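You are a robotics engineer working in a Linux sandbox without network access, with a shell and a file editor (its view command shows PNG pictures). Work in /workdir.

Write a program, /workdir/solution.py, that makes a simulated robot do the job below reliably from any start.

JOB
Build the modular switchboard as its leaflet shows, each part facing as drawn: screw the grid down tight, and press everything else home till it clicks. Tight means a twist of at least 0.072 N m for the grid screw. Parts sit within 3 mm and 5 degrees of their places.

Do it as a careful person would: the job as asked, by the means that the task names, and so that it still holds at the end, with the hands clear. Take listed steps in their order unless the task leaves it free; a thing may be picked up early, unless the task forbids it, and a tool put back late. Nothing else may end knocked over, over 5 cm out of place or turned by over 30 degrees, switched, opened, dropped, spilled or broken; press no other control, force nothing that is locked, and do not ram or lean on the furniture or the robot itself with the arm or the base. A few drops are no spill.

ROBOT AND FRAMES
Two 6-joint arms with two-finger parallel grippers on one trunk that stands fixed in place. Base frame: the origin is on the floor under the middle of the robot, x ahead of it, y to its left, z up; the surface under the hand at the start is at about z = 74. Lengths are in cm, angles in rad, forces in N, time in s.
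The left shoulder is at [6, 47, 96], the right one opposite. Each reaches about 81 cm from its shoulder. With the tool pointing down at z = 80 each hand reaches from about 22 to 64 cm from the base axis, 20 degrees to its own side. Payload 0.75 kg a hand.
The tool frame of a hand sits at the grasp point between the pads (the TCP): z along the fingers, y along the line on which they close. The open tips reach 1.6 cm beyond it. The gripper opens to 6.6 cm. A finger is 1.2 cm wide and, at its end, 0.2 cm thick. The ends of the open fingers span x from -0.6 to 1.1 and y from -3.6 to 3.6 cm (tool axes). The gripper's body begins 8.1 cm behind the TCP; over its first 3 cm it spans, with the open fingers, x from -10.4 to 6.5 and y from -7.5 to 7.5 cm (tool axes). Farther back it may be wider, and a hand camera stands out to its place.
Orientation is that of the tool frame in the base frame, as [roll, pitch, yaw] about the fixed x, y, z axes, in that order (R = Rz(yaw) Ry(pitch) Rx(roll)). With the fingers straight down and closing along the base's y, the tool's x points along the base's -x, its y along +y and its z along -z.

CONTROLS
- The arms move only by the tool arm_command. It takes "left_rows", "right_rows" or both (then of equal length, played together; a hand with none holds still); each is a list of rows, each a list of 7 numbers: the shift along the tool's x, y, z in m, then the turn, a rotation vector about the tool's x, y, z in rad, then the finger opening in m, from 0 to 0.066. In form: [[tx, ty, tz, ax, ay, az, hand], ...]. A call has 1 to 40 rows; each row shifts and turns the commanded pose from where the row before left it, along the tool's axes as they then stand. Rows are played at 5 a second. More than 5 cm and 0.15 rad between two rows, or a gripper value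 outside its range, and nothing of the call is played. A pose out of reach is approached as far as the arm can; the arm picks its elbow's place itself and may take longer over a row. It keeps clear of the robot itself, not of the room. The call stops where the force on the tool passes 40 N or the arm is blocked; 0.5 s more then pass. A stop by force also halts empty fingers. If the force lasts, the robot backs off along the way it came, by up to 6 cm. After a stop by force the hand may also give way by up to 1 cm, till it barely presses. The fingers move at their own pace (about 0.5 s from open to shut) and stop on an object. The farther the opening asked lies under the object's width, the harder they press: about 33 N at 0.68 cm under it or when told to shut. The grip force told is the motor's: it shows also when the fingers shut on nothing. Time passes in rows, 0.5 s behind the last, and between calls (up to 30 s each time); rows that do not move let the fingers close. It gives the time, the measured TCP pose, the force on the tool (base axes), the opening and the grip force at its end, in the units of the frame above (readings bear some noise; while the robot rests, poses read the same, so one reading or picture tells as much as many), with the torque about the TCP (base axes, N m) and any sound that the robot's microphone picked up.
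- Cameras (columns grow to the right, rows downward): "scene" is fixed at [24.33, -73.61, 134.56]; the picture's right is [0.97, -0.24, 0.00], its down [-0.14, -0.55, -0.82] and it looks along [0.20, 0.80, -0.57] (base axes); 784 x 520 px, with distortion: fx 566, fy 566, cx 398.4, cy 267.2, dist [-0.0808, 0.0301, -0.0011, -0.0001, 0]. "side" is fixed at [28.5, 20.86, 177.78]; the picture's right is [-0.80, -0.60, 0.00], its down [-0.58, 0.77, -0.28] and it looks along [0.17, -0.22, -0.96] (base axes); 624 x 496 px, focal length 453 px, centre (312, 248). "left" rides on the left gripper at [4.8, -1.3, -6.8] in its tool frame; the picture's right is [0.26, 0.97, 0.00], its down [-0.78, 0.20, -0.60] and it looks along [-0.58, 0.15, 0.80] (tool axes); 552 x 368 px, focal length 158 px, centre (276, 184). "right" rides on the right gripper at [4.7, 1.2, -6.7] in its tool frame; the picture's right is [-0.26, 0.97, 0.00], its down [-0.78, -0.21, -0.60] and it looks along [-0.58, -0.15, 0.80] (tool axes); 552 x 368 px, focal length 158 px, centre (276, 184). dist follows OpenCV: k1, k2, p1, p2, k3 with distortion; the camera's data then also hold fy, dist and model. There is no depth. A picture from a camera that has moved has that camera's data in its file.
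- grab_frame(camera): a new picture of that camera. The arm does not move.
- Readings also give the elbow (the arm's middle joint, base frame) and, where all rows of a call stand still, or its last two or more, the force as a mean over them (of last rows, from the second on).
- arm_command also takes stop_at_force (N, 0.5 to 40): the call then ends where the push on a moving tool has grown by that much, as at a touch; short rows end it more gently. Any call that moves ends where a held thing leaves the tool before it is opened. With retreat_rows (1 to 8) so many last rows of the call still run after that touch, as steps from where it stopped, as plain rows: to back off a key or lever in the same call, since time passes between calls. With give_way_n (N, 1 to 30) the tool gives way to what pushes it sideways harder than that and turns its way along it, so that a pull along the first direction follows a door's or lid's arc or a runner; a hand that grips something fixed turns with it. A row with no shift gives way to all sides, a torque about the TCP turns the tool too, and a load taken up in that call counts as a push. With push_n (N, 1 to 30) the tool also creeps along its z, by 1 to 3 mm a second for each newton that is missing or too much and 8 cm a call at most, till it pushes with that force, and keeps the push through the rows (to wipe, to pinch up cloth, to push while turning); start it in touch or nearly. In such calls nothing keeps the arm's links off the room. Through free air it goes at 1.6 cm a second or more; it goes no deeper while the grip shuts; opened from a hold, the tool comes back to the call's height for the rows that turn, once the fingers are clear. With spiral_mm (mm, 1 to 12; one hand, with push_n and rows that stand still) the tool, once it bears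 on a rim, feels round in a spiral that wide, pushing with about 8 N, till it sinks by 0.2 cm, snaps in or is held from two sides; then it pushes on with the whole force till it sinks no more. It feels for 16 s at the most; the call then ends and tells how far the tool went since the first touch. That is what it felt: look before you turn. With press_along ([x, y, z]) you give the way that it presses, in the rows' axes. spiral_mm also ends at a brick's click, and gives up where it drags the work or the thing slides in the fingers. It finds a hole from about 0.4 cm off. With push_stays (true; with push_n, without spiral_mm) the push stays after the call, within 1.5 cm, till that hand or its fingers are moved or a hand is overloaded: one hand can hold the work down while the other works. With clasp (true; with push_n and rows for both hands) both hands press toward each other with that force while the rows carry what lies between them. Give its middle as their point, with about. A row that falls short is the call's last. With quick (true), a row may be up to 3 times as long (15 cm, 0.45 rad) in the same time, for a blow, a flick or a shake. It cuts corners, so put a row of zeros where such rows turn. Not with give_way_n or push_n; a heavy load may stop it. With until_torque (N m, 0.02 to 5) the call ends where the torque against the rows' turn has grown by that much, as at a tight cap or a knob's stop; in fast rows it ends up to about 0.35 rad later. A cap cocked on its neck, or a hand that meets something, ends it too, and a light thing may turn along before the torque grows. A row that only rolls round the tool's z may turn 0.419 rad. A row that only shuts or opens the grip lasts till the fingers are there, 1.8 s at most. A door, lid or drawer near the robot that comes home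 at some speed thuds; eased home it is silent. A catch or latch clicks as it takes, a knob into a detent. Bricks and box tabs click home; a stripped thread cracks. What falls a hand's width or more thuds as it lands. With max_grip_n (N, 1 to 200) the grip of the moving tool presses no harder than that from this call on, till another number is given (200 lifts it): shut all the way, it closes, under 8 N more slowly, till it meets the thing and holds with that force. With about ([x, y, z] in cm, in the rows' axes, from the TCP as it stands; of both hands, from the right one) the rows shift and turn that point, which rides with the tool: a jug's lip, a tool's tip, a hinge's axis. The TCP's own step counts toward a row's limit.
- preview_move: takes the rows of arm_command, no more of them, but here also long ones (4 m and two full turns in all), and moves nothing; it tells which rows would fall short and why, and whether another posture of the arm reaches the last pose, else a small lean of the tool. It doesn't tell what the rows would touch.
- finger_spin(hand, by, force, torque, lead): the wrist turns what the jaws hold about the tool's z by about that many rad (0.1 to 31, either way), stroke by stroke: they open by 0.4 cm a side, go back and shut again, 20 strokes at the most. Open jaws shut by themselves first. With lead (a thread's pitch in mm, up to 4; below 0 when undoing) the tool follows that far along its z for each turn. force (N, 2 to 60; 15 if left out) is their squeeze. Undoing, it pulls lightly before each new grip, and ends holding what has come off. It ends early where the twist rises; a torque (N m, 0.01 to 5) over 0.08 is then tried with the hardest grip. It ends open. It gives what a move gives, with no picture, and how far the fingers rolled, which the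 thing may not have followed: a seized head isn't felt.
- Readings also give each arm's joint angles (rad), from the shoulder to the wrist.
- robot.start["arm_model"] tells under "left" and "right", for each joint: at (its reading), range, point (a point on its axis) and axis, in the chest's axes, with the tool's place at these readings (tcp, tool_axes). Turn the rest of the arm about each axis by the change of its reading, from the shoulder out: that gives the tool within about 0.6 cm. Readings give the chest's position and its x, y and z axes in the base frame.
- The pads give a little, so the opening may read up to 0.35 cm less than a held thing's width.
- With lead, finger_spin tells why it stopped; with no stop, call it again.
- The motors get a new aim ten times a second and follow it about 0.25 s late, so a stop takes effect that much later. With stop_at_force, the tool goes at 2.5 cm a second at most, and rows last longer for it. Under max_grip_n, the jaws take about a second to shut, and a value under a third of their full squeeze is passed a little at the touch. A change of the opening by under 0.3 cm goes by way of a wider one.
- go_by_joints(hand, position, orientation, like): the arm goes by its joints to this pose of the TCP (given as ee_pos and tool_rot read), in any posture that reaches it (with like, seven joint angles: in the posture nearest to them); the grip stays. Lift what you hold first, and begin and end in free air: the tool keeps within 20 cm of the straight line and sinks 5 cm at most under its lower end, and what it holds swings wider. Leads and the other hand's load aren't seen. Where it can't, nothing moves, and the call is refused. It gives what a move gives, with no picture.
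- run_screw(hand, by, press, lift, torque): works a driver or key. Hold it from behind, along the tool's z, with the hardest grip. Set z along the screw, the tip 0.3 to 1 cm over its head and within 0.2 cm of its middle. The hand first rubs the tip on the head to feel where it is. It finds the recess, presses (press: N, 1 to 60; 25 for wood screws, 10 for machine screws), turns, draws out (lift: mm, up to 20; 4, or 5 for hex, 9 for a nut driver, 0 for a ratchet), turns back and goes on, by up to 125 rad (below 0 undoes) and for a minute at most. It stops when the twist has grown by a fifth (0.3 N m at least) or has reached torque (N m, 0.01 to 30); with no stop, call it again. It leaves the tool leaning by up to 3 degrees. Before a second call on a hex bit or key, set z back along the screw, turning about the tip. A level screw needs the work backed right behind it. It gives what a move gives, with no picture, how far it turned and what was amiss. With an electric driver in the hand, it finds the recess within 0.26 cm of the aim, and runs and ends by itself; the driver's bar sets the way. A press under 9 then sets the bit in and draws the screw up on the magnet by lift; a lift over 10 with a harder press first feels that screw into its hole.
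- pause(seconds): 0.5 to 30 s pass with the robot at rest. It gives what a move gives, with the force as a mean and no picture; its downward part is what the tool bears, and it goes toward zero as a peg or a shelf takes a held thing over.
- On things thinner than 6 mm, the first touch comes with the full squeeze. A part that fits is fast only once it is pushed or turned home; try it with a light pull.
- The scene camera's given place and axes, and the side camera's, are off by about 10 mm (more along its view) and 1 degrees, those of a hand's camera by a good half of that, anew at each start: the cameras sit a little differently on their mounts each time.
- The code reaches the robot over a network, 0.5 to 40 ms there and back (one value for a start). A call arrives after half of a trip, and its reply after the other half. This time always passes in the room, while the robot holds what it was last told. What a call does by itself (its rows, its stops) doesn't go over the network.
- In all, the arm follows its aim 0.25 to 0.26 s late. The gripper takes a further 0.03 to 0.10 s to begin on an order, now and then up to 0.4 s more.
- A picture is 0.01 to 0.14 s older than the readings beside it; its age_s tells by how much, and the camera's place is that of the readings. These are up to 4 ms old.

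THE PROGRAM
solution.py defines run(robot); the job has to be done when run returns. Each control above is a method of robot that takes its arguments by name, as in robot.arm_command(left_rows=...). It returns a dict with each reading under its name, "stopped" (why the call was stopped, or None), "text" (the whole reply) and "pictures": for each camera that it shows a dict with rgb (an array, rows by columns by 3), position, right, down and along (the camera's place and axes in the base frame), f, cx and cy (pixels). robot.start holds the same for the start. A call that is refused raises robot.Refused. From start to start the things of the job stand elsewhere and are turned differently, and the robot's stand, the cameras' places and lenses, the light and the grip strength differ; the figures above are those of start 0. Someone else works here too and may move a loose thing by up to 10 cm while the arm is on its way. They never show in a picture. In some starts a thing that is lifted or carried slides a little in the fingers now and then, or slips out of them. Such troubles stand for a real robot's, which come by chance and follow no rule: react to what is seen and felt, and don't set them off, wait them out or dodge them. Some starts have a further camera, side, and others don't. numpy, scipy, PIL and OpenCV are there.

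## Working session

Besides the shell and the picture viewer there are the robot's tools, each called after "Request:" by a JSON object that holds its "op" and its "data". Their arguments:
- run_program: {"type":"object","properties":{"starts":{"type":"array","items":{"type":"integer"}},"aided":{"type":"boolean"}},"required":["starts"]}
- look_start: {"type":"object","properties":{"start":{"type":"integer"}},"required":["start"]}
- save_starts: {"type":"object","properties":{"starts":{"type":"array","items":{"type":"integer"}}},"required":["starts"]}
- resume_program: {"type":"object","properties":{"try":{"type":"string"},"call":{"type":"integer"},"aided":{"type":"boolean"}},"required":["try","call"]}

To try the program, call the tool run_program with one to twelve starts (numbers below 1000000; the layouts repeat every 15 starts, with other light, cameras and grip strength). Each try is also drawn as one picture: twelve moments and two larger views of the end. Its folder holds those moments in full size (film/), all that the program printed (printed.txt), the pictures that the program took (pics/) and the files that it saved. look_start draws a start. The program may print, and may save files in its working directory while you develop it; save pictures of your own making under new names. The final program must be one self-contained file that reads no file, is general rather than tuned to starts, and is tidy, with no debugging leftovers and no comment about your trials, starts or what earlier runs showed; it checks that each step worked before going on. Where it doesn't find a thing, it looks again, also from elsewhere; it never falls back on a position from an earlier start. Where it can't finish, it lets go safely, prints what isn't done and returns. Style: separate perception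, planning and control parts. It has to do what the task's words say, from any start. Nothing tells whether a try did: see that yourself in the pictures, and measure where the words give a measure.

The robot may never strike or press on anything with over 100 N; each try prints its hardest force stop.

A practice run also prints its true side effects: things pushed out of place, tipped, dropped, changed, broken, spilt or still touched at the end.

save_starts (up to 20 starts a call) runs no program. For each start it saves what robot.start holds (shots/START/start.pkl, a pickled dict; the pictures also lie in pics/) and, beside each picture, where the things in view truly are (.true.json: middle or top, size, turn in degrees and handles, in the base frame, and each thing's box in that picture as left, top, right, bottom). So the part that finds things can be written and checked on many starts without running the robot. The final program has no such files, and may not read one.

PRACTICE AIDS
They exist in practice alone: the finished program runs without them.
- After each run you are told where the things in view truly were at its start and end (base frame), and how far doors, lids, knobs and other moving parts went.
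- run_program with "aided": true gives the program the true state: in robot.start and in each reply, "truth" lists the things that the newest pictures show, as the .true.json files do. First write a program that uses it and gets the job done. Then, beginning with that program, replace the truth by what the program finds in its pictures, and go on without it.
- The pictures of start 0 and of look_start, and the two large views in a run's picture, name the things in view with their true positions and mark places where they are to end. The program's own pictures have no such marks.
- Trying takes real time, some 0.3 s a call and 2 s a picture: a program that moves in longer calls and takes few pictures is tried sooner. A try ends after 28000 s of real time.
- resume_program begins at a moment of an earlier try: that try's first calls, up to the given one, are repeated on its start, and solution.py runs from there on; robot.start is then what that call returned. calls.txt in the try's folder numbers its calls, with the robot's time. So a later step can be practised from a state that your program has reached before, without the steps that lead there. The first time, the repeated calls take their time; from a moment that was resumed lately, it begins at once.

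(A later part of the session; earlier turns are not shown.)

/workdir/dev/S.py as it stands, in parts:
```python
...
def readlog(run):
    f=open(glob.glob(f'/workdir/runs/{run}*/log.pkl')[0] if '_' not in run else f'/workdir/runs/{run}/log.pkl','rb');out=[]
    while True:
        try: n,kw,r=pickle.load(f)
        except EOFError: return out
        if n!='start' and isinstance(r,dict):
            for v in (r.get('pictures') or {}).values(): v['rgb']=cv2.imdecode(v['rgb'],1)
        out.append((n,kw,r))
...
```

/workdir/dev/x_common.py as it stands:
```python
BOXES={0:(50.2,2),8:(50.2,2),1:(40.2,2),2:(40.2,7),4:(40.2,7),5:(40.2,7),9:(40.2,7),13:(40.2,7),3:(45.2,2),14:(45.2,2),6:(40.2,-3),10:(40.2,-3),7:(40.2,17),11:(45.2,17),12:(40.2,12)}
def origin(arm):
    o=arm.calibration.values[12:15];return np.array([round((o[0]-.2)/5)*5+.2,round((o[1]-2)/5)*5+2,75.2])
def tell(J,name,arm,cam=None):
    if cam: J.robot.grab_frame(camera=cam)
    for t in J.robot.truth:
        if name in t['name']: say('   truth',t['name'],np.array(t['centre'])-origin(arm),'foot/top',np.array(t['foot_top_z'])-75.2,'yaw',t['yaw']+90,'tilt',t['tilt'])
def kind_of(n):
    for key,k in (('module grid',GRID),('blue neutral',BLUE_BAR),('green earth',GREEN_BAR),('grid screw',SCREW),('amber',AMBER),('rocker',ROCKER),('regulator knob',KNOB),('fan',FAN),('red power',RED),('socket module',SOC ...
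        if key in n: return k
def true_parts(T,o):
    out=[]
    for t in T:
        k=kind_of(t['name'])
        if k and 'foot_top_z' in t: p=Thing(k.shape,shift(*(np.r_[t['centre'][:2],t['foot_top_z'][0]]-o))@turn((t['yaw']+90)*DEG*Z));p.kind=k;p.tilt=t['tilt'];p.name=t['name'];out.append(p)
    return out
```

```bash
cd /workdir && cat dev/harness.py dev/build.py dev/S.py; cat dev/sum.sh; ls dev runs start0 start0/pics
```

```text
import pickle as _pk, time as _time, traceback as _tb, json as _json, glob as _glob, os as _os
np.set_printoptions(precision=2,suppress=True,linewidth=220)
_LOG=[];_SAY=[None];OPT={}
def say(*a):
    if a and isinstance(a[0],str) and a[0]=='FAILURE':
        OPT['fails']=OPT.get('fails',99)-1
        if OPT['fails']<0: say('LAST FAILURE',a[1]);raise SystemError('too many failures')
    a=[round(float(x),2) if isinstance(x,(float,np.floating)) else x for x in a]
    s=' '.join(' '.join(map(str,a)).replace('[ ','[').split())
    if _SAY[0] is None: print(f'[{len(_LOG)}]',s)
    elif _SAY[0]:
        with open(_SAY[0],'a') as f: print(f'[{len(_LOG)}]',s,file=f)
def pp(T): return 'None' if T is None else f'{T[:3,3]} y{np.degrees(yaw_of(T)):.1f} t{np.degrees(tilt_of(T)):.1f}'
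def dd(d): return '<'+' '.join(f'{v*100:.0f}' for v in d[:3])+'|'+' '.join(f'{v:.1f}' for v in np.degrees(d[3:]))+'>'
def report(arm,tag,goal=None):
    r=arm.reply
    extra=[l.replace('; the commanded pose is now the measured one','')[:130] for l in r['text'].split('\n') if not l.startswith(('left_','right_','chest','clock','truth','stops so')) and 'joints allow' not in l]
    if _SAY[0] and 'torque grew' not in str(extra): say(tag,'w',arm.width,*extra)
class Recorder:
    def __init__(s,robot): s.robot=robot;s.start=robot.start;s.Refused=robot.Refused;s.f=open('log.pkl','wb');_pk.dump(('start',{},dict(robot.start)),s.f);s.truth=robot.start.get('truth');s.last=robot.start;s.moved=0
    def __getattr__(s,name):
        def call(**kw):
            try: r=getattr(s.robot,name)(**kw)
            except s.robot.Refused as e:
                _LOG.append(name);_pk.dump((name,kw,str(e)),s.f);say('REFUSED',name,str(e)[:150]);raise
            q=dict(r)
            if q.get('pictures'): q['pictures']={k:dict(v,rgb=cv2.imencode('.png',np.asarray(v['rgb'],np.uint8))[1]) for k,v in q['pictures'].items()}
            if r.get('truth'): s.truth=r['truth']
            _LOG.append(name);_pk.dump((name,kw,q),s.f);s.f.flush()
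            if name!='grab_frame': s.last=r;s.moved=len(_LOG)
            if s.last['clock']>OPT.get('clock',1e9): raise SystemError('time is up')
            return r
        return call
class _P(_pk.Pickler):
    def persistent_id(s,o):
        if isinstance(o,Recorder): return 'robot'
        if isinstance(o,(Kind,Shape)):
            for k,v in globals().items():
                if v is o: return k
                if isinstance(v,Kind) and v.shape is o: return k+'.shape'
        if isinstance(o,type) and globals().get(o.__name__) is o and o is not Rotation: return o.__name__
    def reducer_override(s,o):
        if type(o) in (Builder,Arm,Linkage,Calibration,Thing,Part,Seat,Fit,Picture): return (object.__new__,(type(o),),o.__dict__)
        return NotImplemented
class _Q(_P):
    def persistent_id(s,o):
        if isinstance(o,(Fit,Picture)) or any(o is x for x in s.drop): return 'none'
        return _P.persistent_id(s,o)
def snap(tag,J,x=None):
    if not _SAY[0] and 'snapfile' not in OPT: return
    import io;b=io.BytesIO();q=_Q(b);q.drop=[a.calibration.views for a in J.arms]+[a.reply for a in J.arms];q.dump((J,x))
    with open(OPT.get('snapfile','snaps.pkl'),'ab') as f: _pk.dump((J.arms[0].robot.__dict__.get('i',len(_LOG)),tag,b.getvalue()),f)
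Linkage.posture=1
def load_state(f,robot):
    u=_pk.Unpickler(open(f,'rb'));u.persistent_load=lambda k:robot if k=='robot' else eval(k);return u.load()
def checkpoint(J,seat):
    i=J.seats.index(seat);say('SEAT',i,seat.kind.name,'call',J.arms[0].robot.moved,'t',J.arms[0].robot.last['clock'])
    with open(f'state{i}.pkl','wb') as f: _P(f).dump(J)
    if i>=OPT.get('until',99): raise SystemError('until')
def start_number(robot):
    for f in _glob.glob('/workdir/shots/*/pics/*scene.json'):
        if length(np.subtract(_json.load(open(f))['position'],robot.start['pictures']['scene']['position']))<.02: return int(f.split('/')[3])
def skipped(J,seat):
    if 'n' not in OPT: OPT['n']=start_number(J.arms[0].robot) if 'skip' in OPT else None
    if J.seats.index(seat) in OPT.get('skip',{}).get(OPT['n'],()): return True
def restored(robot):
    if robot.start['clock']>1:
        J=load_state('/workdir/runs/'+OPT['state'],robot);J.__dict__.setdefault('lost',[]);J.__dict__.setdefault('bearing',shift());J.sounds=J.arms[0].sounds=J.arms[1].sounds=set()
        for s,t in zip(J.seats,leaflet()): s.entry,s.release,s.force,s.pose=t.entry,t.release,t.force,t.pose
        for i in OPT.get('done',()): J.seats[i].done=True
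        return J
_run=globals().get('run')
def run(robot):
    _SAY[0]='say.txt';t=_time.time();c=_time.process_time();R=Recorder(robot)
    try: globals().get('experiment',_run)(R)
    except SystemError as e: say(e)
    except Exception: say(_tb.format_exc());print(_tb.format_exc()[-400:])
    say('END clock',R.last['clock'],'real',_time.time()-t,'cpu',_time.process_time()-c,'MB',__import__('resource').getrusage(0).ru_maxrss//1000)
import sys,glob,re
def build(extra=None,final=False):
    parts=[open(f).read().rstrip('\n')+'\n' for f in sorted(glob.glob('/workdir/src/[a-z]_*.py'))]
    s='\n\n'.join(parts)
    if final: s=''.join(l.replace('  #final','') for l in s.splitlines(True) if '#dbg' not in l)
    else:
        s=''.join(l for l in s.splitlines(True) if '#final' not in l)
        s+='\n\n'+open('/workdir/dev/harness.py').read()
        for e in extra or []: s+='\n\n'+(f'OPT.update({e})' if '=' in e else open(e).read())
    return s
if __name__=='__main__':
    a=sys.argv[1:]
    s=build(final=True) if a==['final'] else build(a)
    compile(s,'solution.py','exec');open('/workdir/solution.py','w').write(s);print(len(s.splitlines()),'lines')
import sys,pickle,json,glob,time,linecache
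sys.path.insert(0,'/workdir')
from dev.build import build
from dev.mont import mont
_src=build();open('/tmp/built.py','w').write(_src)
exec(compile(_src,'/tmp/built.py','exec'))
def readlog(run):
    f=open(glob.glob(f'/workdir/runs/{run}*/log.pkl')[0] if '_' not in run else f'/workdir/runs/{run}/log.pkl','rb');out=[]
    while True:
        try: n,kw,r=pickle.load(f)
        except EOFError: return out
        if n!='start' and isinstance(r,dict):
            for v in (r.get('pictures') or {}).values(): v['rgb']=cv2.imdecode(v['rgb'],1)
        out.append((n,kw,r))
def overlay(pic,things,others=(),sc=2,fingers=False):
    im=cv2.resize(np.clip(pic.rgb,0,255).astype(np.uint8),None,fx=sc,fy=sc,interpolation=cv2.INTER_CUBIC)
    if fingers: cv2.drawContours(im,cv2.findContours(cv2.resize(pic.fingers.astype(np.uint8),None,fx=sc,fy=sc),cv2.RETR_LIST,1)[0],-1,(255,0,255),1)
    for t in things:
        for u in pic.project(edge_points(pic,t,[o for o in (*things,*others) if o is not t],4)[0]): cv2.circle(im,tuple(np.round(((u+.5)*sc-.5)*16).astype(int)),14,(0,255,255),-1,cv2.LINE_AA,4)
    return im
def P4(p,R):
    T=np.eye(4);T[:3,:3]=R;T[:3,3]=p;return T
exec(open('/workdir/dev/x_common.py').read())
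class Stub:
    def __init__(s,st): s.start=st
def replay(run,n=None,cal=None):
    """pictures of a run with the calibration applied; each has .other (tool of the other arm), .truth, .call"""
    LG=readlog(run);cal=cal or (f'/workdir/runs/{run}/cal.pkl' if n is None else None)
    st=LG[0][2] if n is None else pickle.load(open(f'/workdir/shots/{n}/start.pkl','rb'));A={s:Arm(Stub(st),s,[]) for s in('left','right')};out=[]
    for a,c in zip(A.values(),pickle.load(open(cal or f'/workdir/dev/cal{n}.pkl','rb'))):
        c['linkage']=a.linkage;a.calibration.__dict__.update(c)
    for i,(name,kw,r) in enumerate(LG):
        if isinstance(r,str): continue
        if name!='grab_frame':
            for a in A.values(): a.read(r)
        elif kw['camera'] in A:
            a=A[kw['camera']];a.robot.grab_frame=lambda camera:r
            p=a.picture();p.side=a.side;p.call=i;p.raw=r['pictures'][a.side]['rgb'];p.truth=r.get('truth');p.origin=origin(a);p.other=A['left' if a.side=='right' else 'right'].tool;out.append(p)
    return out
def fitdims(make,dims,groups,reaches=(3,2,2),sig=.15):
    """groups: list of [pictures,pose,cov,others]"""
    from scipy.optimize import least_squares
    keys=list(dims);x0=np.array([dims[k] for k in keys],float);x=x0.copy()
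    for reach in reaches:
        O=[];sh=make(**dict(zip(keys,x)))
        for gi,g in enumerate(groups):
            for p in g[0]:
                t=Thing(sh,g[1]);pts,nr=edge_points(p,t,g[3],3)
                if not len(pts): continue
                px,st=nearest_edges(p,p.project(pts),nr,reach);eye=apply(inverse(g[1]),p.eye)
                E=sh.outline(eye);loc=apply(inverse(g[1]),pts);d=E[:,1]-E[:,0]
                fr=np.clip(((loc[:,None]-E[:,0])*d).sum(-1)/(d*d).sum(-1),0,1);idx=length(loc[:,None]-E[:,0]-fr[...,None]*d).argmin(1)
                m=st>6;O.append((gi,p,eye,idx[m],fr[np.arange(len(idx)),idx][m,None],px[m],nr[m]))
        def res(v):
            sh=make(**dict(zip(keys,v[:len(keys)])));st=v[len(keys):].reshape(-1,6);o=[(v[:len(keys)]-x0)/sig*.3]
            for gi,p,eye,idx,fr,px,nr in O:
                E=sh.outline(eye);o.append(((p.project(apply(nudged(groups[gi][1],st[gi]),E[idx,0]*(1-fr)+E[idx,1]*fr))-px)*nr).sum(1))
            return np.concatenate(o+[s/np.sqrt(np.diag(g[2])) for s,g in zip(st,groups)])
        s=least_squares(res,np.r_[x,np.zeros(6*len(groups))],loss='cauchy',f_scale=.4,max_nfev=8);x=s.x[:len(keys)]
        for g,st in zip(groups,s.x[len(keys):].reshape(-1,6)): g[1]=nudged(g[1],st)
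    print({k:round(float(v),2) for k,v in zip(keys,x)},np.median(abs(s.fun)).round(2))
    return make(**dict(zip(keys,x)))
def zoom(pic,things,centre,half=45,sc=4,others=(),gamma=1):
    u=pic.project(np.array(centre,float));M=np.array([[sc,0,(half-u[0])*sc],[0,sc,(half-u[1])*sc]])
    im=cv2.warpAffine(getattr(pic,'raw',None) if hasattr(pic,'raw') else np.clip(pic.rgb,0,255).astype(np.uint8),M,(int(2*half*sc),int(2*half*sc)),flags=cv2.INTER_CUBIC)
    if gamma!=1: im=(255*(im/255.)**gamma).astype(np.uint8)
    for t in things:
        for v in pic.project(edge_points(pic,t,[o for o in (*things,*others) if o is not t],3)[0]): cv2.circle(im,tuple(np.round((M@[*v,1])*16).astype(int)),14,(0,255,255),-1,cv2.LINE_AA,4)
    return im
def set5(ks=range(6)):
    out=[]
    for d in pickle.load(open('/workdir/dev/set5.pkl','rb')):
        if d['k'] in ks:
            raw=cv2.imdecode(d['png'],1);p=Picture(dict(rgb=raw,f=157.9,cx=276,cy=184),None,d['w'],d['mount'],d['camera']);p.raw=raw;p.k=d['k'];p.truth=d['truth'];p.origin=d['origin'];out.append(p)
    return out
def all_true(n):
    seen=[]
    for f in sorted(glob.glob(f'/workdir/shots/{n}/pics/*.true.json')):
        for t in json.load(open(f))['things']:
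            if not any(s['name']==t['name'] and length(np.subtract(s['centre'],t['centre']))<.5 for s in seen): seen.append(t)
    return seen
def views_of(P,kind,far=18):
    V=[]
    for p in P:
        if not p.truth: continue
        parts=true_parts(p.truth,p.origin)
        for t in parts:
            if t.kind is kind and t.tilt<3:
                e=apply(inverse(t.pose),p.eye)-[0,0,kind.shape.high[2]];c=apply(t.pose,kind.shape.surface())
                if length(e)<far and p.shows(c).all() and not p.blocked(c,[o for o in parts if o is not t]).mean()>.1: V.append((length(e),p,t,e,[o for o in parts if o is not t]))
    return sorted(V,key=lambda v:v[0])
def survey(n):
    D,seen,o=pickle.load(open(f'/workdir/dev/set{n}.pkl','rb'));out=[]
    for d in D:
        raw=cv2.imdecode(d['png'],1);p=Picture(dict(rgb=raw,f=d['f'],cx=276,cy=184),d['joints'],d['w'],d['mount'],d['camera']);p.raw=raw;p.truth=seen;p.origin=o;p.side=d['side'];p.call=d['call'];p.n=n
        if p.eye[2]<37: out.append(p)
    return out,true_parts(seen,o)
SETS=(15,17,18,21,22,26,27,40)
def closeup(pic,centre,half=3.2,n=200,things=(),others=(),up=Z,gamma=1):
    a=unit(np.array(centre,float)-pic.eye);r=unit(np.cross(a,up+[1e-3,0,0]));d=np.cross(a,r);D=length(centre-pic.eye)
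    g=lattice(*[np.linspace(-half,half,n)]*2);px=pic.project(centre+g[:,:1]*d+g[:,1:]*r).reshape(n,n,2).astype(np.float32)
    im=cv2.remap(pic.raw if hasattr(pic,'raw') else np.clip(pic.rgb,0,255).astype(np.uint8),px,None,cv2.INTER_CUBIC)
    if gamma!=1: im=(255*(im/255.)**gamma).astype(np.uint8)
    for t in things:
        q=edge_points(pic,t,[o for o in (*things,*others) if o is not t],2)[0]-pic.eye
        for v in (np.c_[q@r,q@d]/(q@a)[:,None]*D/half+1)*(n-1)/2: cv2.circle(im,tuple(np.round(v*16).astype(int)),10,(0,255,255),-1,cv2.LINE_AA,4)
    return im
def sheet(ims,cols,name='v/a.png'):
    ims=list(ims)+[0*ims[0]]*(-len(ims)%cols)
    cv2.imwrite('/workdir/'+name,np.vstack([np.hstack(ims[i:i+cols]) for i in range(0,len(ims),cols)])[...,::-1])
def label(im,s):
    im=np.ascontiguousarray(im);cv2.putText(im,str(s),(2,11),0,.38,(0,0,0),3,cv2.LINE_AA);cv2.putText(im,str(s),(2,11),0,.38,(255,255,0),1,cv2.LINE_AA);return im
def fitted(n):
    out=[]
    for name,pose in pickle.load(open('/workdir/dev/fitted.pkl','rb'))[n]:
        k=kind_of(name);t=Thing(k.shape,pose);t.kind=k;t.name=name;out.append(t)
    return out
def all_views(kind,far=20,sets=SETS,cache={}):
    V=[]
    for n in sets:
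        if n not in cache: cache[n]=survey(n)[0]
        parts=fitted(n)
        for t in parts:
            if t.kind is kind:
                o=[x for x in parts if x is not t]+[Thing(BOX)];c=apply(t.pose,kind.shape.surface());c=c[c[:,2]>c[:,2].max()-.2]
                for p in cache[n]:
                    e=apply(inverse(t.pose),p.eye)-[0,0,kind.shape.high[2]]
                    if length(e)<far and p.shows(c).all() and not p.blocked(c,o).mean()>.1: V.append((length(e),p,t,e,o))
    return sorted(V,key=lambda v:v[0])
def mosaic(P,z,xs=(-16,22),ys=(-43,42),c=.1):
    a,b=np.arange(xs[1],xs[0],-c),np.arange(ys[1],ys[0],-c);g=lattice(a,b,[z]).reshape(len(a),len(b),3);S=0;W=1e-30
    for p in P:
        w=p.shows(g)*((p.eye[2]-z)/length(g-p.eye))**30/length(g-p.eye)**4;S=S+w[...,None]*p.colours(p.project(g));W=W+w
    im=np.ascontiguousarray(np.clip(S/W[...,None],0,255).astype(np.uint8))
    for x in range(-15,25,5):
        for y in range(-40,45,5): cv2.drawMarker(im,(int((ys[1]-y)/c),int((xs[1]-x)/c)),(0,255,255),0,5)
    return im
def builder(n):
    LG=readlog(f'025_start{n}');J=Builder(Stub(LG[0][2]))
    for a,c in zip(J.arms,pickle.load(open(f'/workdir/runs/025_start{n}/cal.pkl','rb'))): c['linkage']=a.linkage;a.calibration.__dict__.update(c)
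    J.loose=[Part(t.kind,t.pose) for t in fitted(n)]+([Part(KNOB,shift(5.95,-14.3))] if n==15 else [])
    return J
import copy,io
class Done(Exception): pass
class Replayer(Recorder):
    class Refused(Exception): pass
    def __init__(s,LG,i): s.LG,s.i=LG,i;s.start=LG[0][2];s.truth=None;s.moved=0;s.last=LG[i][2]
    def __getattr__(s,name):
        def call(**kw):
            s.i+=1
            if s.i>=len(s.LG) or s.LG[s.i][0]!=name: raise Done(s.i)
            r=s.LG[s.i][2]
            if isinstance(r,str): raise s.Refused(r)
            if r.get('truth'): s.truth=r['truth']
            return r
        return call
def seat_calls(run):
    return {int(l.split()[2]):int(l[1:l.index(']')]) for l in open(f'/workdir/runs/{run}/say.txt') if ' SEAT ' in l}
def snaps(run,tag=None,calls=None):
    """(call, tag, builder, picture, extra) as dumped by snap() in a run"""
    LG=readlog(run);f=open(f'/workdir/runs/{run}/snaps.pkl','rb')
    while True:
        try: i,t,blob=pickle.load(f)
        except EOFError: return
        if (tag and t!=tag) or (calls is not None and i not in calls): continue
        R=Replayer(LG,i-1);u=pickle.Unpickler(io.BytesIO(blob));u.persistent_load=lambda k:R if k=='robot' else None if k=='none' else eval(k);J,x=u.load()
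        p=J.arm.picture();p.raw=LG[i][2]['pictures'][J.arm.side]['rgb'];p.truth=R.truth;p.origin=origin(J.arm);R.i-=1
        yield i,t,J,p,x
r=${1:-$(ls /workdir/runs | tail -1 | cut -c1-3)}
for d in /workdir/runs/${r}_*; do echo "== $(basename $d) $(grep SEAT $d/say.txt | awk '{printf "%s@%d ",$3,$NF}')"; grep -E "${2:-FAILURE|END|Error|heard: [^s]|left the|REFUSED|blocked}" $d/say.txt | cut -c1-${3:-170}; done
dev:
S.py
ba1.pkl
ba1.py
ba2.pkl
ba2.py
base.py
build.py
cal1.pkl
calls.py
crop.py
ed.py
edge.py
exp_servo.py
fing.pkl
fing.py
fing2.py
fitted.pkl
harness.py
k1.py
k2.py
last.sh
mk25.py
mk5.py
mksnaps.py
mont.py
moves.py
obs.py
p1.py
p2.py
p3.py
p4.py
p5.py
p6.py
plot.py
q1.py
q2.py
q3.py
q4.py
q5.py
set15.pkl
set17.pkl
set18.pkl
set21.pkl
set22.pkl
set26.pkl
set27.pkl
set40.pkl
set5.pkl
show.py
sum.sh
t1.py
t10.py
t11.py
t12.py
t13.py
t14.py
t15.py
t16.py
t2.py
t3.py
t4.py
t5.py
t6.py
t7.py
t8.py
t9.py
util.py
x1.py
x10.py
x11.py
x12.py
x13.py
x2.py
x3.py
x4.py
x5.py
x6.py
x7.py
x8.py
x9.py
x_common.py
x_old.py

runs:
002_start6
003_start0
004_start0
004_start5
005_start0
005_start1
005_start5
006_start6
007_start1
008_start1
009_start1
010_start1
011_start0
011_start1
012_start1
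013_start1
014_start1
015_start1
016_start1
017_start1
018_start1
019_start1
020_start1
021_start1
022_start1
023_start1
024_start0
024_start1
024_start5
025_start15
025_start17
025_start18
025_start21
025_start22
025_start26
025_start27
025_start40
026_start21
026_start27
027_start21
028_start21
029_start21
030_start21
031_start21
032_start21
033_start21
034_start21
035_start21
036_start21
037_start10
037_start11
037_start12
037_start2
037_start3
037_start4
037_start7
037_start8
038_start2
039_start2
040_start2
041_start2
042_start2
043_start2
044_start0
044_start1
044_start13
044_start3
044_start5
044_start6
044_start7
044_start9
045_start7
046_start7
047_start7
048_start7
049_start7
050_start7

start0:
pics

start0/pics:
000_left.json
000_left.png
000_right.json
000_right.png
000_scene.json
000_scene.png
000_side.json
000_side.png
```

View /workdir/start0/pics/000_scene.png

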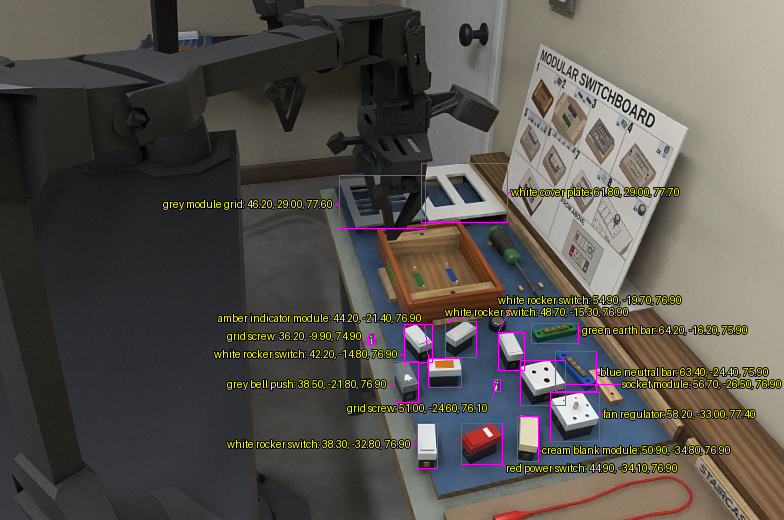

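```bash
cd /workdir && cat runs/050_start7/say.txt | cut -c1-200; cat runs/048_start7/say.txt | cut -c1-220; cat dev/x11.py | cut -c1-250; cat runs/045_start7/say.txt runs/046_start7/say.txt | cut -c1-200 | head -50
```

```text
[0] head [0.06 -9.02 5. ] 74 104
[0] driver 94 169 <166 101 37|3.9 -5.3 0.0>
[9] driver <44 -54 61|-2.4 0.6 0.0> tip [0.46 -0.56 1.2 ]
[18] driver <-5 -15 5|0.1 0.6 0.0> tip [-0.1 -0.11 0.62]
[27] driver <0 -3 2|-0.7 0.0 0.0> tip [-0.12 -0.03 0.45]
[27] held [[-1. -0.02 -0.07] [14.6 0.32 2.95]]
[29] ('air', 0.4) kin [-0.11 0.04 0.38] seen [-0.18 0.12 0.38] w 2.99 [2.9 -4.4 -5.5] [1.0]
[31] ('air', 0) kin [-0.09 0.08 0.36] seen [-0.14 0.31 0.36] w 2.99 [3.2 -3.4 -6.4] [1.0]
[33] ('air', -0.4) kin [-0.07 -0.07 0.49] seen [-0.05 0.21 0.49] w 2.99 [-3.5 2.3 0.7] [1.0]
[35] ('air', -0.8) kin [0.01 0.06 0.54] seen [0.17 0.29 0.54] w 2.99 [-4.5 1.7 0.7] [1.0]
[41] over kin [-0.12 -0.02 0.09] seen [0.05 -0.2 0.09] w 2.99 [0.8 -4.1 -4.1] [1.0]
[43] 0 kin [0.01 0.01 0.01] seen [0.01 -0. 0.01] w 2.99 [-2.2 4. 1.3] [1.0]
[43] dq [0.2 0.9 -3.47 4.59 0.09 -3.65]
[45] -0.3 kin [0.05 -0.01 -0.24] seen [0.06 -0.04 -0.24] w 2.99 [-0.6 3.8 1.8] [1.0]
[45] dq [1.1 1.29 -0.78 1.89 -0.18 -1.74]
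[47] -0.7 kin [0.1 -0.01 -0.35] seen [-0. 0.02 -0.35] w 2.99 [-0.3 3.6 4.6] [1.0]
[47] dq [1.11 7.07 -0.75 2.23 0.35 4.17]
[49] 0.6 kin [0.2 -0.08 -0.34] seen [0.01 0.03 -0.34] w 2.99 [1.6 -3.9 -1.6] [-2.0]
[51] 0.4 kin [0.14 -0.13 -0.33] seen [0. 0.01 -0.33] w 2.99 [2.4 -3.5 -3.1] [-14.0]
[53] 0.2 kin [0.15 -0.24 -0.36] seen [-0. 0.04 -0.35] w 2.99 [1.3 -4. -1.5] [-25.0]
[55] -0.0 kin [0.01 -0.13 -0.38] seen [-0.01 0.05 -0.38] w 2.99 [2.5 -3.5 -2.8] [-36.0]
[57] -0.2 kin [0.15 -0.22 -0.37] seen [-0.03 0.05 -0.37] w 2.99 [-3.6 1.9 3.4] [-47.0]
[59] -0.4 kin [0.3 -0.08 -0.42] seen [0.01 0.07 -0.41] w 2.93 [-2.1 0.6 4.5] [-50.0]
[60] ! w 0.0 stopped in row 5 (left hand): the held thing left the tool
[60] Traceback (most recent call last): File "solution.py", line 2235, in run try: globals().get('experiment',_run)(R) ~~~~~~~~~~~~~~~~~~~~~~~~~~~~~~~~^^^ File "solution.py", line 2276, in experiment 
[60] END clock 686.8 real 77.6 cpu 5.28 MB 126
[4] x axis [-0. -1. 0.] [0.41 0.91 1.06 0.11 1.17 2.02]
[10] [([55.5, 17.5, 76.7], -90.0, 0)]
[11] w 3.02
[13] w 3.02 [([55.2, 17.3, 79.7], -92.0, 5)]
[16] [0.81 -0.02 2.08 0.11 1.09 0.01]
[17] [0.81 -0.02 2.08 0.11 -0.54 0.01] [0.812, -0.019, 0.0, 2.08, 0.112, -0.543, 0.012] 586.6
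[20] flipped [1.2 0.39 1.88 1.43 -1.27 -0.81] [1.196, 0.394, 0.0, 1.881, 1.428, -1.269, -0.813] <5 2 -10|0.1 0.3 0.1> 2.99 592.0
[21] <-13 3 -11|0.1 0.5 -0.2> [0.76 3.46 -3.52 -2.02 -9.37 1.59] [0. 0. 1.5]
[22] <1 -7 -12|-0.2 0.0 0.2> [-0.19 -4.53 3.46 -2.33 1.91 -3.61] [-1.7 4.2 0.7]
[23] <-1 -8 -15|0.2 0.1 -0.1> [-0.34 -4.89 3.54 0.66 -1.83 1.3 ] [1.7 -5.4 -3.8]
[25] view 17 [0.31 -0.52 0.8 ]
[29] 275 314 [-0.13 -0.03 -0. ] y-0.1 t0.1 [] [([40.1, 8.0, 79.3], 1.0, 0)]
[29] view 17 [-0.2 -0.63 0.75]
[32] 357 397 [-0.1 -0.01 0.03] y-0.4 t0.1 [] [([40.1, 8.0, 79.3], 1.0, 0)]
[32] view 17 [-0.03 -0.69 0.72]
[35] 332 372 [-0.13 -0.01 -0.02] y-0.5 t0.2 [] [([40.1, 8.0, 79.3], 1.0, 0)]
[35] END clock 616.8 real 42.16 cpu 2.36 MB 137
def experiment(robot):
    J=load_state('/workdir/runs/044_start7/state3.pkl',robot);arm=J.arms[0];J.arm=arm
    for a in J.arms: a.read(robot.start);a.aim=None
    seat=J.seats[3];place=J.place_of(seat);seat.part=Part(SCREW,place);J.built.append(seat.part);arm.opening=1.4
    def yaw():
        arm.picture();return [(t['yaw'],t['centre'][2]) for t in robot.truth if t['name']=='grid screw' and t['centre'][2]>78]
    def twist(n=8):
        o=[arm.twist]
        for _ in range(n-1): arm.read(robot.pause(seconds=.5));o.append(arm.twist)
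        return round(np.mean(o)*100,1)
    _,start=plan_turning([arm],[*place[:2,3],5.0]);start=inverse(place)@start@turn(1.5*Z)@shift(-.34)
    say(yaw())
    arm.roll(1.5);say('free',twist(12))
    for op,F in [(.4,10),(.4,20),(.4,30),(.1,30),(.6,30),(.4,30)]:
        arm.grip(2);arm.go(shift(z=1.0)@place@start,.3)
        arm.settle(shift(z=1.0)@J.sight_seat(seat)@start);goal=J.sight_seat(seat)@start
        arm.grip(op)
        for _ in range(4):
            arm.settle(shift(z=.2)@goal);d=difference(arm.tool,goal)
            if length(d[:2])<.06: break
        say('OP',op,F,dd(d),'w',arm.width,arm.force)
        arm.go(shift(z=-.3)@goal,.05);say(' touch',dd(difference(arm.tool,goal)),arm.force)
        arm.push(F,12,push_stays=True);say(' push',dd(difference(arm.tool@shift(*FINGERTIP),goal@shift(*FINGERTIP))),arm.force,twist(4))
        for k in range(3):
            arm.play([np.eye(6)[5]*.08]*5,push_n=F,push_stays=True,about=FINGERTIP.tolist())
            say(' turn',dd(difference(arm.tool@shift(*FINGERTIP),goal@shift(*FINGERTIP))),arm.force,'w',arm.width,'T',twist(),yaw())
        J.lift(1.2);say(' up',dd(difference(arm.tool,goal)),yaw())
[1] [(1.0, 79.3)]
[14] free 1.8
[22] OP 0.4 10 <3 -1 17|-0.0 0.2 -0.0> w 0.35 [-5.3 4.7 0.4]
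[23] touch <0 3 2|0.2 -0.1 0.0> [-1.6 1.5 9.3]
[27] push <2 0 2|0.1 -0.2 0.0> [-2.1 2.8 11.3] 1.1
[36] turn <-3 -11 4|-0.1 -0.3 -22.5> [-5.8 6.3 11.1] w 0.35 T -0.7 [(1.0, 79.3)]
[45] turn <-12 -21 3|-0.1 -0.4 -45.4> [-3.4 2. 9.4] w 0.35 T 1.0 [(0.0, 79.3)]
[54] turn <-20 -34 3|-0.1 -0.4 -68.2> [-5.5 4.8 11.7] w 0.32 T 2.8 [(0.0, 79.3)]
[57] up <-26 -79 124|0.0 -0.6 -68.3> [(0.0, 79.3)]
[64] OP 0.4 20 <1 2 26|-0.1 -0.3 -0.1> w 0.32 [-0.4 0.2 2.7]
[65] touch <18 -21 3|-0.5 -0.2 0.1> [-5.8 7.1 4.4]
[69] push <22 -33 1|-0.8 -0.4 -0.2> [-5.9 7.7 21.2] -4.2
[78] turn <21 -56 1|-1.0 -0.9 -22.3> [-9.5 8.8 20.1] w 0.41 T 2.0 [(0.0, 79.3)]
[87] turn <17 -81 1|-0.9 -1.3 -45.3> [-7.6 7.4 20.3] w 0.35 T 1.2 [(0.0, 79.3)]
[96] turn <15 -94 -2|-0.6 -1.8 -67.9> [-8.8 8.9 21.1] w 0.29 T -1.5 [(0.0, 79.3)]
[99] up <11 -140 122|-0.7 -2.1 -69.1> [(0.0, 79.3)]
[106] OP 0.4 30 <4 2 27|0.1 -0.0 0.0> w 0.43 [0.6 -1. 3.3]
[107] touch <3 -1 6|-0.0 -0.2 -0.0> [-0.1 2.4 10.7]
[111] push <12 -14 3|-0.6 -0.6 -0.2> [-7.9 11.7 30.7] -5.2
[120] turn <59 -37 -18|-1.2 -1.5 -22.2> [-4.2 6. 22.3] w 0.46 T -3.2 [(-6.0, 79.3)]
[129] turn <45 -56 -25|-1.0 -2.0 -44.0> [-9.2 10.2 32.2] w 0.49 T 8.3 [(-26.0, 79.3)]
[130] ! w 0.35 stopped in row 5 (left hand): the force on the tool passed its limit at 42 N (the readings are from after the stop)
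[138] turn <32 -60 -25|-0.7 -1.8 -64.9> [0.2 -1.1 4.4] w 0.35 T 11.8 [(-42.0, 79.3)]
[141] up <8 -74 28|-0.5 -1.0 -63.4> [(-43.0, 79.8)]
[148] OP 0.1 30 <0 -1 24|0.1 0.1 0.1> w 0.0 [0.2 -1.2 2.8]
[149] touch <3 -2 8|0.0 -0.0 0.1> [-1.1 1.6 10.7]
[153] push <5 -8 1|-0.4 -0.4 -0.3> [-10.3 11.7 31.8] -10.5
[162] turn <16 -37 3|-1.1 -1.0 -22.6> [-8.8 9.5 27.3] w 0.0 T -2.7 [(-30.0, 79.3)]
[171] turn <25 -87 -34|-1.1 -2.1 -45.5> [-9.4 10.4 25.5] w 0.0 T 0.4 [(-29.0, 79.3)]
[180] turn <30 -88 -34|-1.5 -2.1 -58.8> [-9.5 8. 31. ] w 0.0 T 128.4 [(-23.0, 79.3)]
[183] up <-6 -97 20|-1.2 -1.1 -59.8> [(-24.0, 79.7)]
[191] OP 0.6 30 <-1 -2 16|0.1 -0.0 -0.1> w 0.61 [-3.7 4.2 -0.1]
[192] touch <0 -1 4|-0.1 -0.1 0.2> [-0.7 1.9 10.4]
[196] push <8 -14 1|-0.5 -0.4 0.3> [-10.2 11.7 29.7] -3.7
[205] turn <16 -38 2|-0.9 -1.1 -22.4> [-9.8 9.8 25.6] w 0.67 T -2.5 [(-23.0, 79.3)]
[214] turn <103 -74 -1|-1.4 -3.2 -45.1> [-5.6 8.1 29.8] w 0.55 T -10.2 [(-23.0, 79.3)]
[223] turn <131 -79 -3|-0.9 -4.0 -67.6> [-1.7 5.3 31.1] w 0.58 T -5.5 [(-23.0, 79.3)]
[226] up <117 -113 116|-0.9 -4.2 -67.7> [(-23.0, 79.3)]
[233] OP 0.4 30 <3 3 20|0.1 -0.1 0.1> w 0.41 [0.9 -1.4 2.4]
[234] touch <3 3 5|0.1 -0.1 0.1> [-1.4 1.5 9. ]
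[238] push <12 -10 1|-0.9 -0.2 -0.2> [-9. 11.6 32.9] -5.0
[247] turn <22 -39 1|-1.2 -1.0 -22.5> [-9.1 11. 24.5] w 0.49 T -4.2 [(-23.0, 79.3)]
[249] ! w 0.32 stopped (left hand): the force on the tool passed its limit at 40 N (the readings are from after the stop)
[256] turn <86 -71 -31|-1.4 -2.7 -45.4> [-3.4 8. 29.3] w 0.32 T -4.3 [(-23.0, 79.3)]
[265] turn <120 -67 -36|-0.8 -3.8 -67.8> [-14.6 17.7 32.2] w 0.29 T -5.1 [(-23.0, 79.3)]
[268] up <110 -93 84|-0.7 -3.8 -68.3> [(-23.0, 79.3)]
[268] END clock 856.2 real 366.33 cpu 1.91 MB 96
[4] x axis [-0. -1. 0.] [0.41 0.91 1.06 0.11 1.17 2.02]
[7] look left 2.06 75 82 <9 1 0|0.2 -0.1 0.2>
[7] [([55.5, 17.5, 76.7], -90.0, 0)]
```

```bash
cd /workdir && for d in runs/044_* runs/037_* runs/04[0-3]_*; do echo $d $(tail -1 $d/say.txt) pics $(grep -c grab_frame $d/calls.txt); done; ls -la --time-style=full-iso runs/044_*/say.txt | awk '{print $7,$9}'; nproc; free -m; ps aux --sort=-%mem | head -5 | cut -c1-150
```

```text
runs/044_start0 [1122] END clock 1615.9 real 2070.5 cpu 254.27 MB 250 pics 235
runs/044_start1 [192] END clock 276.4 real 256.15 cpu 34.83 MB 244 pics 61
runs/044_start13 [2055] END clock 2301.1 real 3298.94 cpu 83.21 MB 235 pics 321
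runs/044_start3 [2094] END clock 2300.4 real 3604.6 cpu 90.66 MB 221 pics 317
runs/044_start5 [519] END clock 740.8 real 711.72 cpu 110.4 MB 241 pics 136
runs/044_start6 [173] END clock 245.0 real 239.03 cpu 32.66 MB 222 pics 53
runs/044_start7 [2157] END clock 2300.2 real 3544.35 cpu 73.71 MB 223 pics 322
runs/044_start9 [368] END clock 458.7 real 415.56 cpu 43.41 MB 220 pics 104
runs/037_start10 [151] FAILURE the box does not show clearly pics 49
runs/037_start11 [462] END clock 638.5 real 812.71 cpu 62.23 pics 117
runs/037_start12 [244] END clock 366.8 real 451.84 cpu 45.89 pics 73
runs/037_start2 [652] FAILURE the cover plate does not go into its seat pics 173
runs/037_start3 [151] FAILURE the box does not show clearly pics 49
runs/037_start4 [151] FAILURE the box does not show clearly pics 49
runs/037_start7 [151] FAILURE the box does not show clearly pics 49
runs/037_start8 [151] FAILURE the box does not show clearly pics 49
runs/040_start2 [142] END clock 856.8 real 157.34 cpu 15.27 MB 102 pics 195
runs/041_start2 [141] END clock 972.5 real 359.09 cpu 18.96 MB 102 pics 196
runs/042_start2 [122] END clock 983.9 real 463.72 cpu 21.28 MB 102 pics 190
runs/043_start2 [41] END clock 785.7 real 45.49 cpu 2.15 MB 102 pics 167
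18:57:33.786071299 runs/044_start0/say.txt
18:27:50.674892039 runs/044_start1/say.txt
19:18:33.091639684 runs/044_start13/say.txt
19:23:08.546657965 runs/044_start3/say.txt
18:35:26.381377996 runs/044_start5/say.txt
18:27:03.368198640 runs/044_start6/say.txt
19:22:06.731865351 runs/044_start7/say.txt
18:30:26.980915278 runs/044_start9/say.txt
2
               total        used        free      shared  buff/cache   available
Mem:            3984         358        3607          13         252        3626
Swap:              0           0           0
USER       PID %CPU %MEM    VSZ   RSS TTY      STAT START   TIME COMMAND
root         1  0.3  0.3  67120 14068 ?        S<Ll 11:05   1:52 /process_api --firecracker-init --addr 0.0.0.0:2024 --max-ws-buffer-size 32768 --bloc
agent     9367  0.0  0.1   7112  4176 ?        R    20:44   0:00 ps aux --sort=-%mem
agent      444  0.0  0.0   6064  3580 ?        Ss   11:05   0:00 bash /dev/fd/3
```

```bash
cd /workdir && cat > /tmp/a.py <<'E'
from dev.S import *
LG=readlog('050_start7')
for i,(n,kw,r) in enumerate(LG):
    if i>=26 and n!='grab_frame' and isinstance(r,dict): print(i,n[:5],r['left_ft_torque'],r['left_contact_force'],r['left_width'],r['left_grip_force'],r['left_joint angles'])
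E
python3 - < /tmp/a.py
```

```text
26 go_by [-0.02, -0.11, 0.08] [0.7, -0.3, -0.8] 2.99 32.8 [1.213, 0.497, 0.0, 1.922, 1.45, -1.262, -0.654]
28 arm_c [-0.04, -0.12, 0.11] [2.9, -4.4, -5.5] 2.99 32.7 [1.075, 0.36, 0.0, 2.201, 0.902, -1.049, -0.365]
30 arm_c [-0.09, -0.1, 0.06] [3.2, -3.4, -6.4] 2.99 32.2 [0.812, 0.302, 0.0, 2.313, 0.119, -0.962, 0.031]
32 arm_c [0.05, 0.03, 0.05] [-3.5, 2.3, 0.7] 2.99 32.0 [0.546, 0.358, 0.0, 2.201, -0.672, -1.049, 0.436]
34 arm_c [0.11, 0.02, 0.11] [-4.5, 1.7, 0.7] 2.99 32.1 [0.403, 0.499, 0.0, 1.913, -1.229, -1.265, 0.74]
36 arm_c [0.01, 0.08, -0.13] [-0.7, 4.8, 0.6] 2.99 32.2 [1.215, 0.504, 0.0, 1.909, 1.452, -1.271, -0.677]
37 go_by [-0.03, 0.04, 0.06] [0.8, -0.4, 0.0] 2.99 32.7 [1.216, 0.51, 0.0, 1.915, 1.447, -1.272, -0.658]
38 go_by [0.03, -0.08, 0.15] [-1.4, 2.3, -1.0] 2.99 32.0 [1.216, 0.51, 0.0, 1.913, 1.445, -1.272, -0.667]
39 go_by [0.02, -0.1, 0.05] [-0.6, 1.2, -3.5] 2.99 32.9 [1.216, 0.51, 0.0, 1.908, 1.45, -1.271, -0.667]
40 go_by [0.02, -0.02, 0.13] [0.8, -4.1, -4.1] 2.99 31.8 [1.216, 0.51, 0.0, 1.915, 1.447, -1.265, -0.658]
42 arm_c [0.01, 0.19, -0.01] [-2.2, 4.0, 1.3] 2.99 32.5 [1.216, 0.517, 0.0, 1.913, 1.442, -1.274, -0.653]
44 arm_c [-0.03, 0.19, -0.06] [-0.6, 3.8, 1.8] 2.99 32.4 [1.215, 0.522, 0.0, 1.913, 1.442, -1.274, -0.646]
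46 arm_c [0.02, 0.13, -0.03] [-0.3, 3.6, 4.6] 2.99 32.9 [1.215, 0.527, 0.0, 1.911, 1.44, -1.278, -0.642]
48 arm_c [0.07, -0.08, 0.25] [1.6, -3.9, -1.6] 2.99 31.9 [1.159, 0.45, 0.0, 2.07, 1.192, -1.164, -0.501]
50 arm_c [-0.02, -0.15, 0.26] [2.4, -3.5, -3.1] 2.99 32.2 [1.073, 0.391, 0.0, 2.201, 0.881, -1.084, -0.326]
52 arm_c [-0.11, -0.06, 0.3] [1.3, -4.0, -1.5] 2.99 32.1 [0.953, 0.356, 0.0, 2.279, 0.515, -1.033, -0.147]
54 arm_c [-0.2, -0.07, 0.43] [2.5, -3.5, -2.8] 2.99 32.0 [0.81, 0.337, 0.0, 2.311, 0.117, -1.009, 0.044]
56 arm_c [-0.09, 0.05, 0.55] [-3.6, 1.9, 3.4] 2.99 32.1 [0.667, 0.356, 0.0, 2.283, -0.278, -1.035, 0.23]
58 arm_c [0.11, 0.01, 0.12] [-2.1, 0.6, 4.5] 2.93 29.7 [0.545, 0.394, 0.0, 2.201, -0.648, -1.086, 0.393]
60 arm_c [-0.1, -0.04, -0.13] [3.3, -0.6, -1.1] 0.0 23.9 [0.461, 0.456, 0.0, 2.079, -0.953, -1.164, 0.555]
```

```bash
cd /workdir && for s in 0 3 13; do echo == $s; grep -E "stroke|SEAT [345] |FAIL" runs/044_start$s/say.txt | head -13 | cut -c1-110; done; echo == 9; sed -n '/SEAT 3/,$p' runs/044_start9/say.txt | grep -v look | head -40 | cut -c1-190
```

```text
== 0
[205] FAILURE the blue neutral bar is not where it was
[362] SEAT 3 grid screw call 361 t 525.9
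[403] stroke [0.15 -0.16 0.4 ] 5.19 False w 0.8 5.1 [7] 0.0
[416] stroke [0. -0.2 0.28] 1.32 True w 0.8 6.7 [4] 0.0
[437] stroke [0.03 -0.18 0.32] 2.32 False w 0.8 3.8 [2 2 7 4 13 9 11 4] 6.74
[457] stroke [0.15 -0.14 0.38] 2.32 False w 0.77 11.4 [9 0 -2 12 49 51 16 3] 17.2
[477] stroke [0.08 -0.13 0.37] 2.32 False w 0.77 8.3 [7 8 5 5 48 27 9 -1] 13.66
[482] FAILURE the screw does not pull the grid down tight
[496] stroke [0.07 -0.15 0.32] 1.39 True w 0.8 5.2 [-3] 0.0
[517] stroke [0.09 -0.18 0.33] 2.31 False w 0.61 8.9 [11 8 3 0 37 32 5 3] 12.37
[536] stroke [0.11 -0.22 0.37] 1.58 True w 0.77 4.4 [ 2 5 3 22 62 156 44] 36.9
[557] stroke [0.07 -0.12 0.35] 2.32 False w 0.61 8.2 [10 -1 3 7 35 27 7 4] 11.4
[562] FAILURE the screw does not pull the grid down tight
== 3
[262] SEAT 3 grid screw call 261 t 360.3
[309] stroke [0.03 -0. 0.04] 5.19 False w 0.8 3.8 [-1] 0.0
[318] stroke [-0.03 -0.07 -0.01] 3.14 True w 0.8 1.6 [-5] 0.0
[336] stroke [0.01 0.11 -0.02] 2.31 False w 0.8 0.3 [0 0 2 3 10 8 4 5] 4.04
[352] stroke [0.04 -0.07 -0.01] 2.31 False w 0.8 1.4 [6 9 8 3 5 2 3 7] 5.38
[369] stroke [0.06 0.04 0.04] 2.31 False w 0.81 0.4 [0 6 5 4 4 -1 3 4] 3.14
[385] stroke [-0.02 0.03 0. ] 2.31 False w 0.8 6.5 [4 4 4 6 9 2 7 8] 5.66
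[403] stroke [0.02 0.06 -0.03] 2.32 False w 0.8 -0.4 [1 4 -2 -2 1 2 0 -2] 0.49
[419] stroke [0.01 -0.02 -0.05] 2.32 False w 0.8 1.0 [2 6 4 3 2 3 4 -2] 2.67
[435] stroke [-0.08 -0.04 0.02] 2.32 False w 0.8 0.2 [4 5 4 7 1 1 5 1] 3.49
[451] stroke [-0.02 0.02 -0.01] 2.32 False w 0.8 0.8 [5 6 8 6 6 0 4 2] 4.63
[467] stroke [-0.04 -0.01 0.03] 2.32 False w 0.8 0.0 [4 3 5 3 6 3 1 -2] 3.11
[483] stroke [-0.03 -0.05 0.01] 2.32 False w 0.8 4.6 [5 6 3 5 3 3 0 2] 3.35
== 13
[237] SEAT 3 grid screw call 236 t 335.4
[272] stroke [-0.05 0.02 -0.04] 4.41 True w 0.81 -1.1 [-1] 0.0
[290] stroke [-0.01 0.07 0.02] 2.32 False w 0.8 0.2 [0 4 4 3 2 -3 -2 0] 1.04
[299] stroke [-0.05 -0.01 0.04] 5.13 True w 0.8 0.5 [-2] 0.0
[317] stroke [0.01 -0.04 -0.03] 2.32 False w 0.8 -2.9 [-1 -1 -3 3 1 3 6 0] 0.98
[327] stroke [0. 0.01 -0.05] 5.2 False w 0.8 0.1 [-2] 0.0
[336] stroke [-0.06 0.06 -0.02] 5.16 True w 0.81 1.6 [-5] 0.0
[353] stroke [-0.01 -0.01 -0.02] 2.31 False w 0.8 6.3 [-1 1 6 7 10 5 3 6] 4.6
[369] stroke [-0.07 0.06 -0.01] 2.31 False w 0.8 2.9 [6 6 2 9 3 6 5 9] 5.84
[387] stroke [0.02 0.04 -0. ] 2.31 False w 0.79 -1.1 [2 3 2 2 -1 2 3 3] 1.88
[403] stroke [-0.07 0.03 -0.04] 2.32 False w 0.8 2.6 [7 8 9 6 5 7 5 5] 6.52
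[419] stroke [0.01 0.02 -0.01] 2.31 False w 0.8 5.7 [6 6 6 4 2 5 2 4] 4.37
[435] stroke [0.03 0. -0.03] 2.31 False w 0.81 1.6 [8 7 5 9 5 5 3 7] 6.05
== 9
[272] SEAT 3 grid screw call 271 t 359.1
[272] PLAN grid screw [ 4.22 -20.56 -0. ] y-0.0 t0.0 right 1.38 True tool [ 3.88 -20.56 2.83] y180.0 t0.0 [-0.18 -9.26 6.48] y-149.8 t0.0
[277] confirm grid screw 0.89 <-6 6 0|-0.0 -0.1 0.0> 0.0
[280] confirm grid screw 0.96 <1 1 -0|0.1 0.0 0.0> 0.0
[282] at <6 -3 -1|-0.1 -0.1 0.0> [-6. -4.9 1.2]
[285] held 32 36 <-2 1 0|0.0 -0.4 -0.0> w 0.81
[288] align 2.4 0.09 <-1 -9 -6|-0.8 0.3 -0.0> box 437 453 [0.06 -9.02 3.2 ] y30.0 t0.2 hold 25 36 <-2 2 -1|-0.3 -0.4 -0.0>
[289] align 1.82 0.14 <-1 -9 55|-0.6 0.2 -0.0> box 436 452 [0.06 -9.01 3.17] y30.0 t0.2 hold 24 36 <0 -0 -0|0.1 0.1 -0.3>
[294] align 1.82 0.06 <-3 6 7|0.2 0.2 0.0> box 438 455 [0.08 -9.03 3.18] y30.0 t0.1 hold 25 36 <-0 -1 0|0.2 -0.0 -0.3>
[296] align 1.82 0.04 <-1 4 -2|0.2 0.1 0.0> box 433 449 [0.07 -9.03 3.18] y30.0 t0.2 hold 25 36 <0 -0 -0|-0.0 -0.0 -0.1>
[297] lower 0.7 <9 7 96|0.1 -0.2 0.1> [-2.2 -2. 7. ]
[298] lower 0.4 <22 23 91|0.6 -0.6 0.1> [3. 3. 8.5]
[302] offset [(20, 26), (21, 26), (16, 26), (18, 28)] <2 -3 -5|0.2 0.1 0.0>
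[314] stroke [-0.16 0.36 0.52] 5.2 False w 0.57 7.6 [1] 0.0
[328] FAILURE the fingers missed the screw's head
[330] offset [(13, 26), (22, 26), (20, 26), (13, 28)] <3 -5 30|0.3 0.2 -0.0>
[342] FAILURE the fingers missed the screw's head
[344] offset [(17, 26), (16, 26), (9, 28), (6, 28)] <1 -3 -4|0.2 0.1 -0.0>
[353] FAILURE the fingers missed the screw's head
[355] offset [(15, 26), (15, 26), (10, 26), (12, 28)] <-1 7 -2|-0.4 -0.1 0.0>
[368] LAST FAILURE the fingers missed the screw's head
[368] too many failures
[368] END clock 458.7 real 415.56 cpu 43.41 MB 220
```

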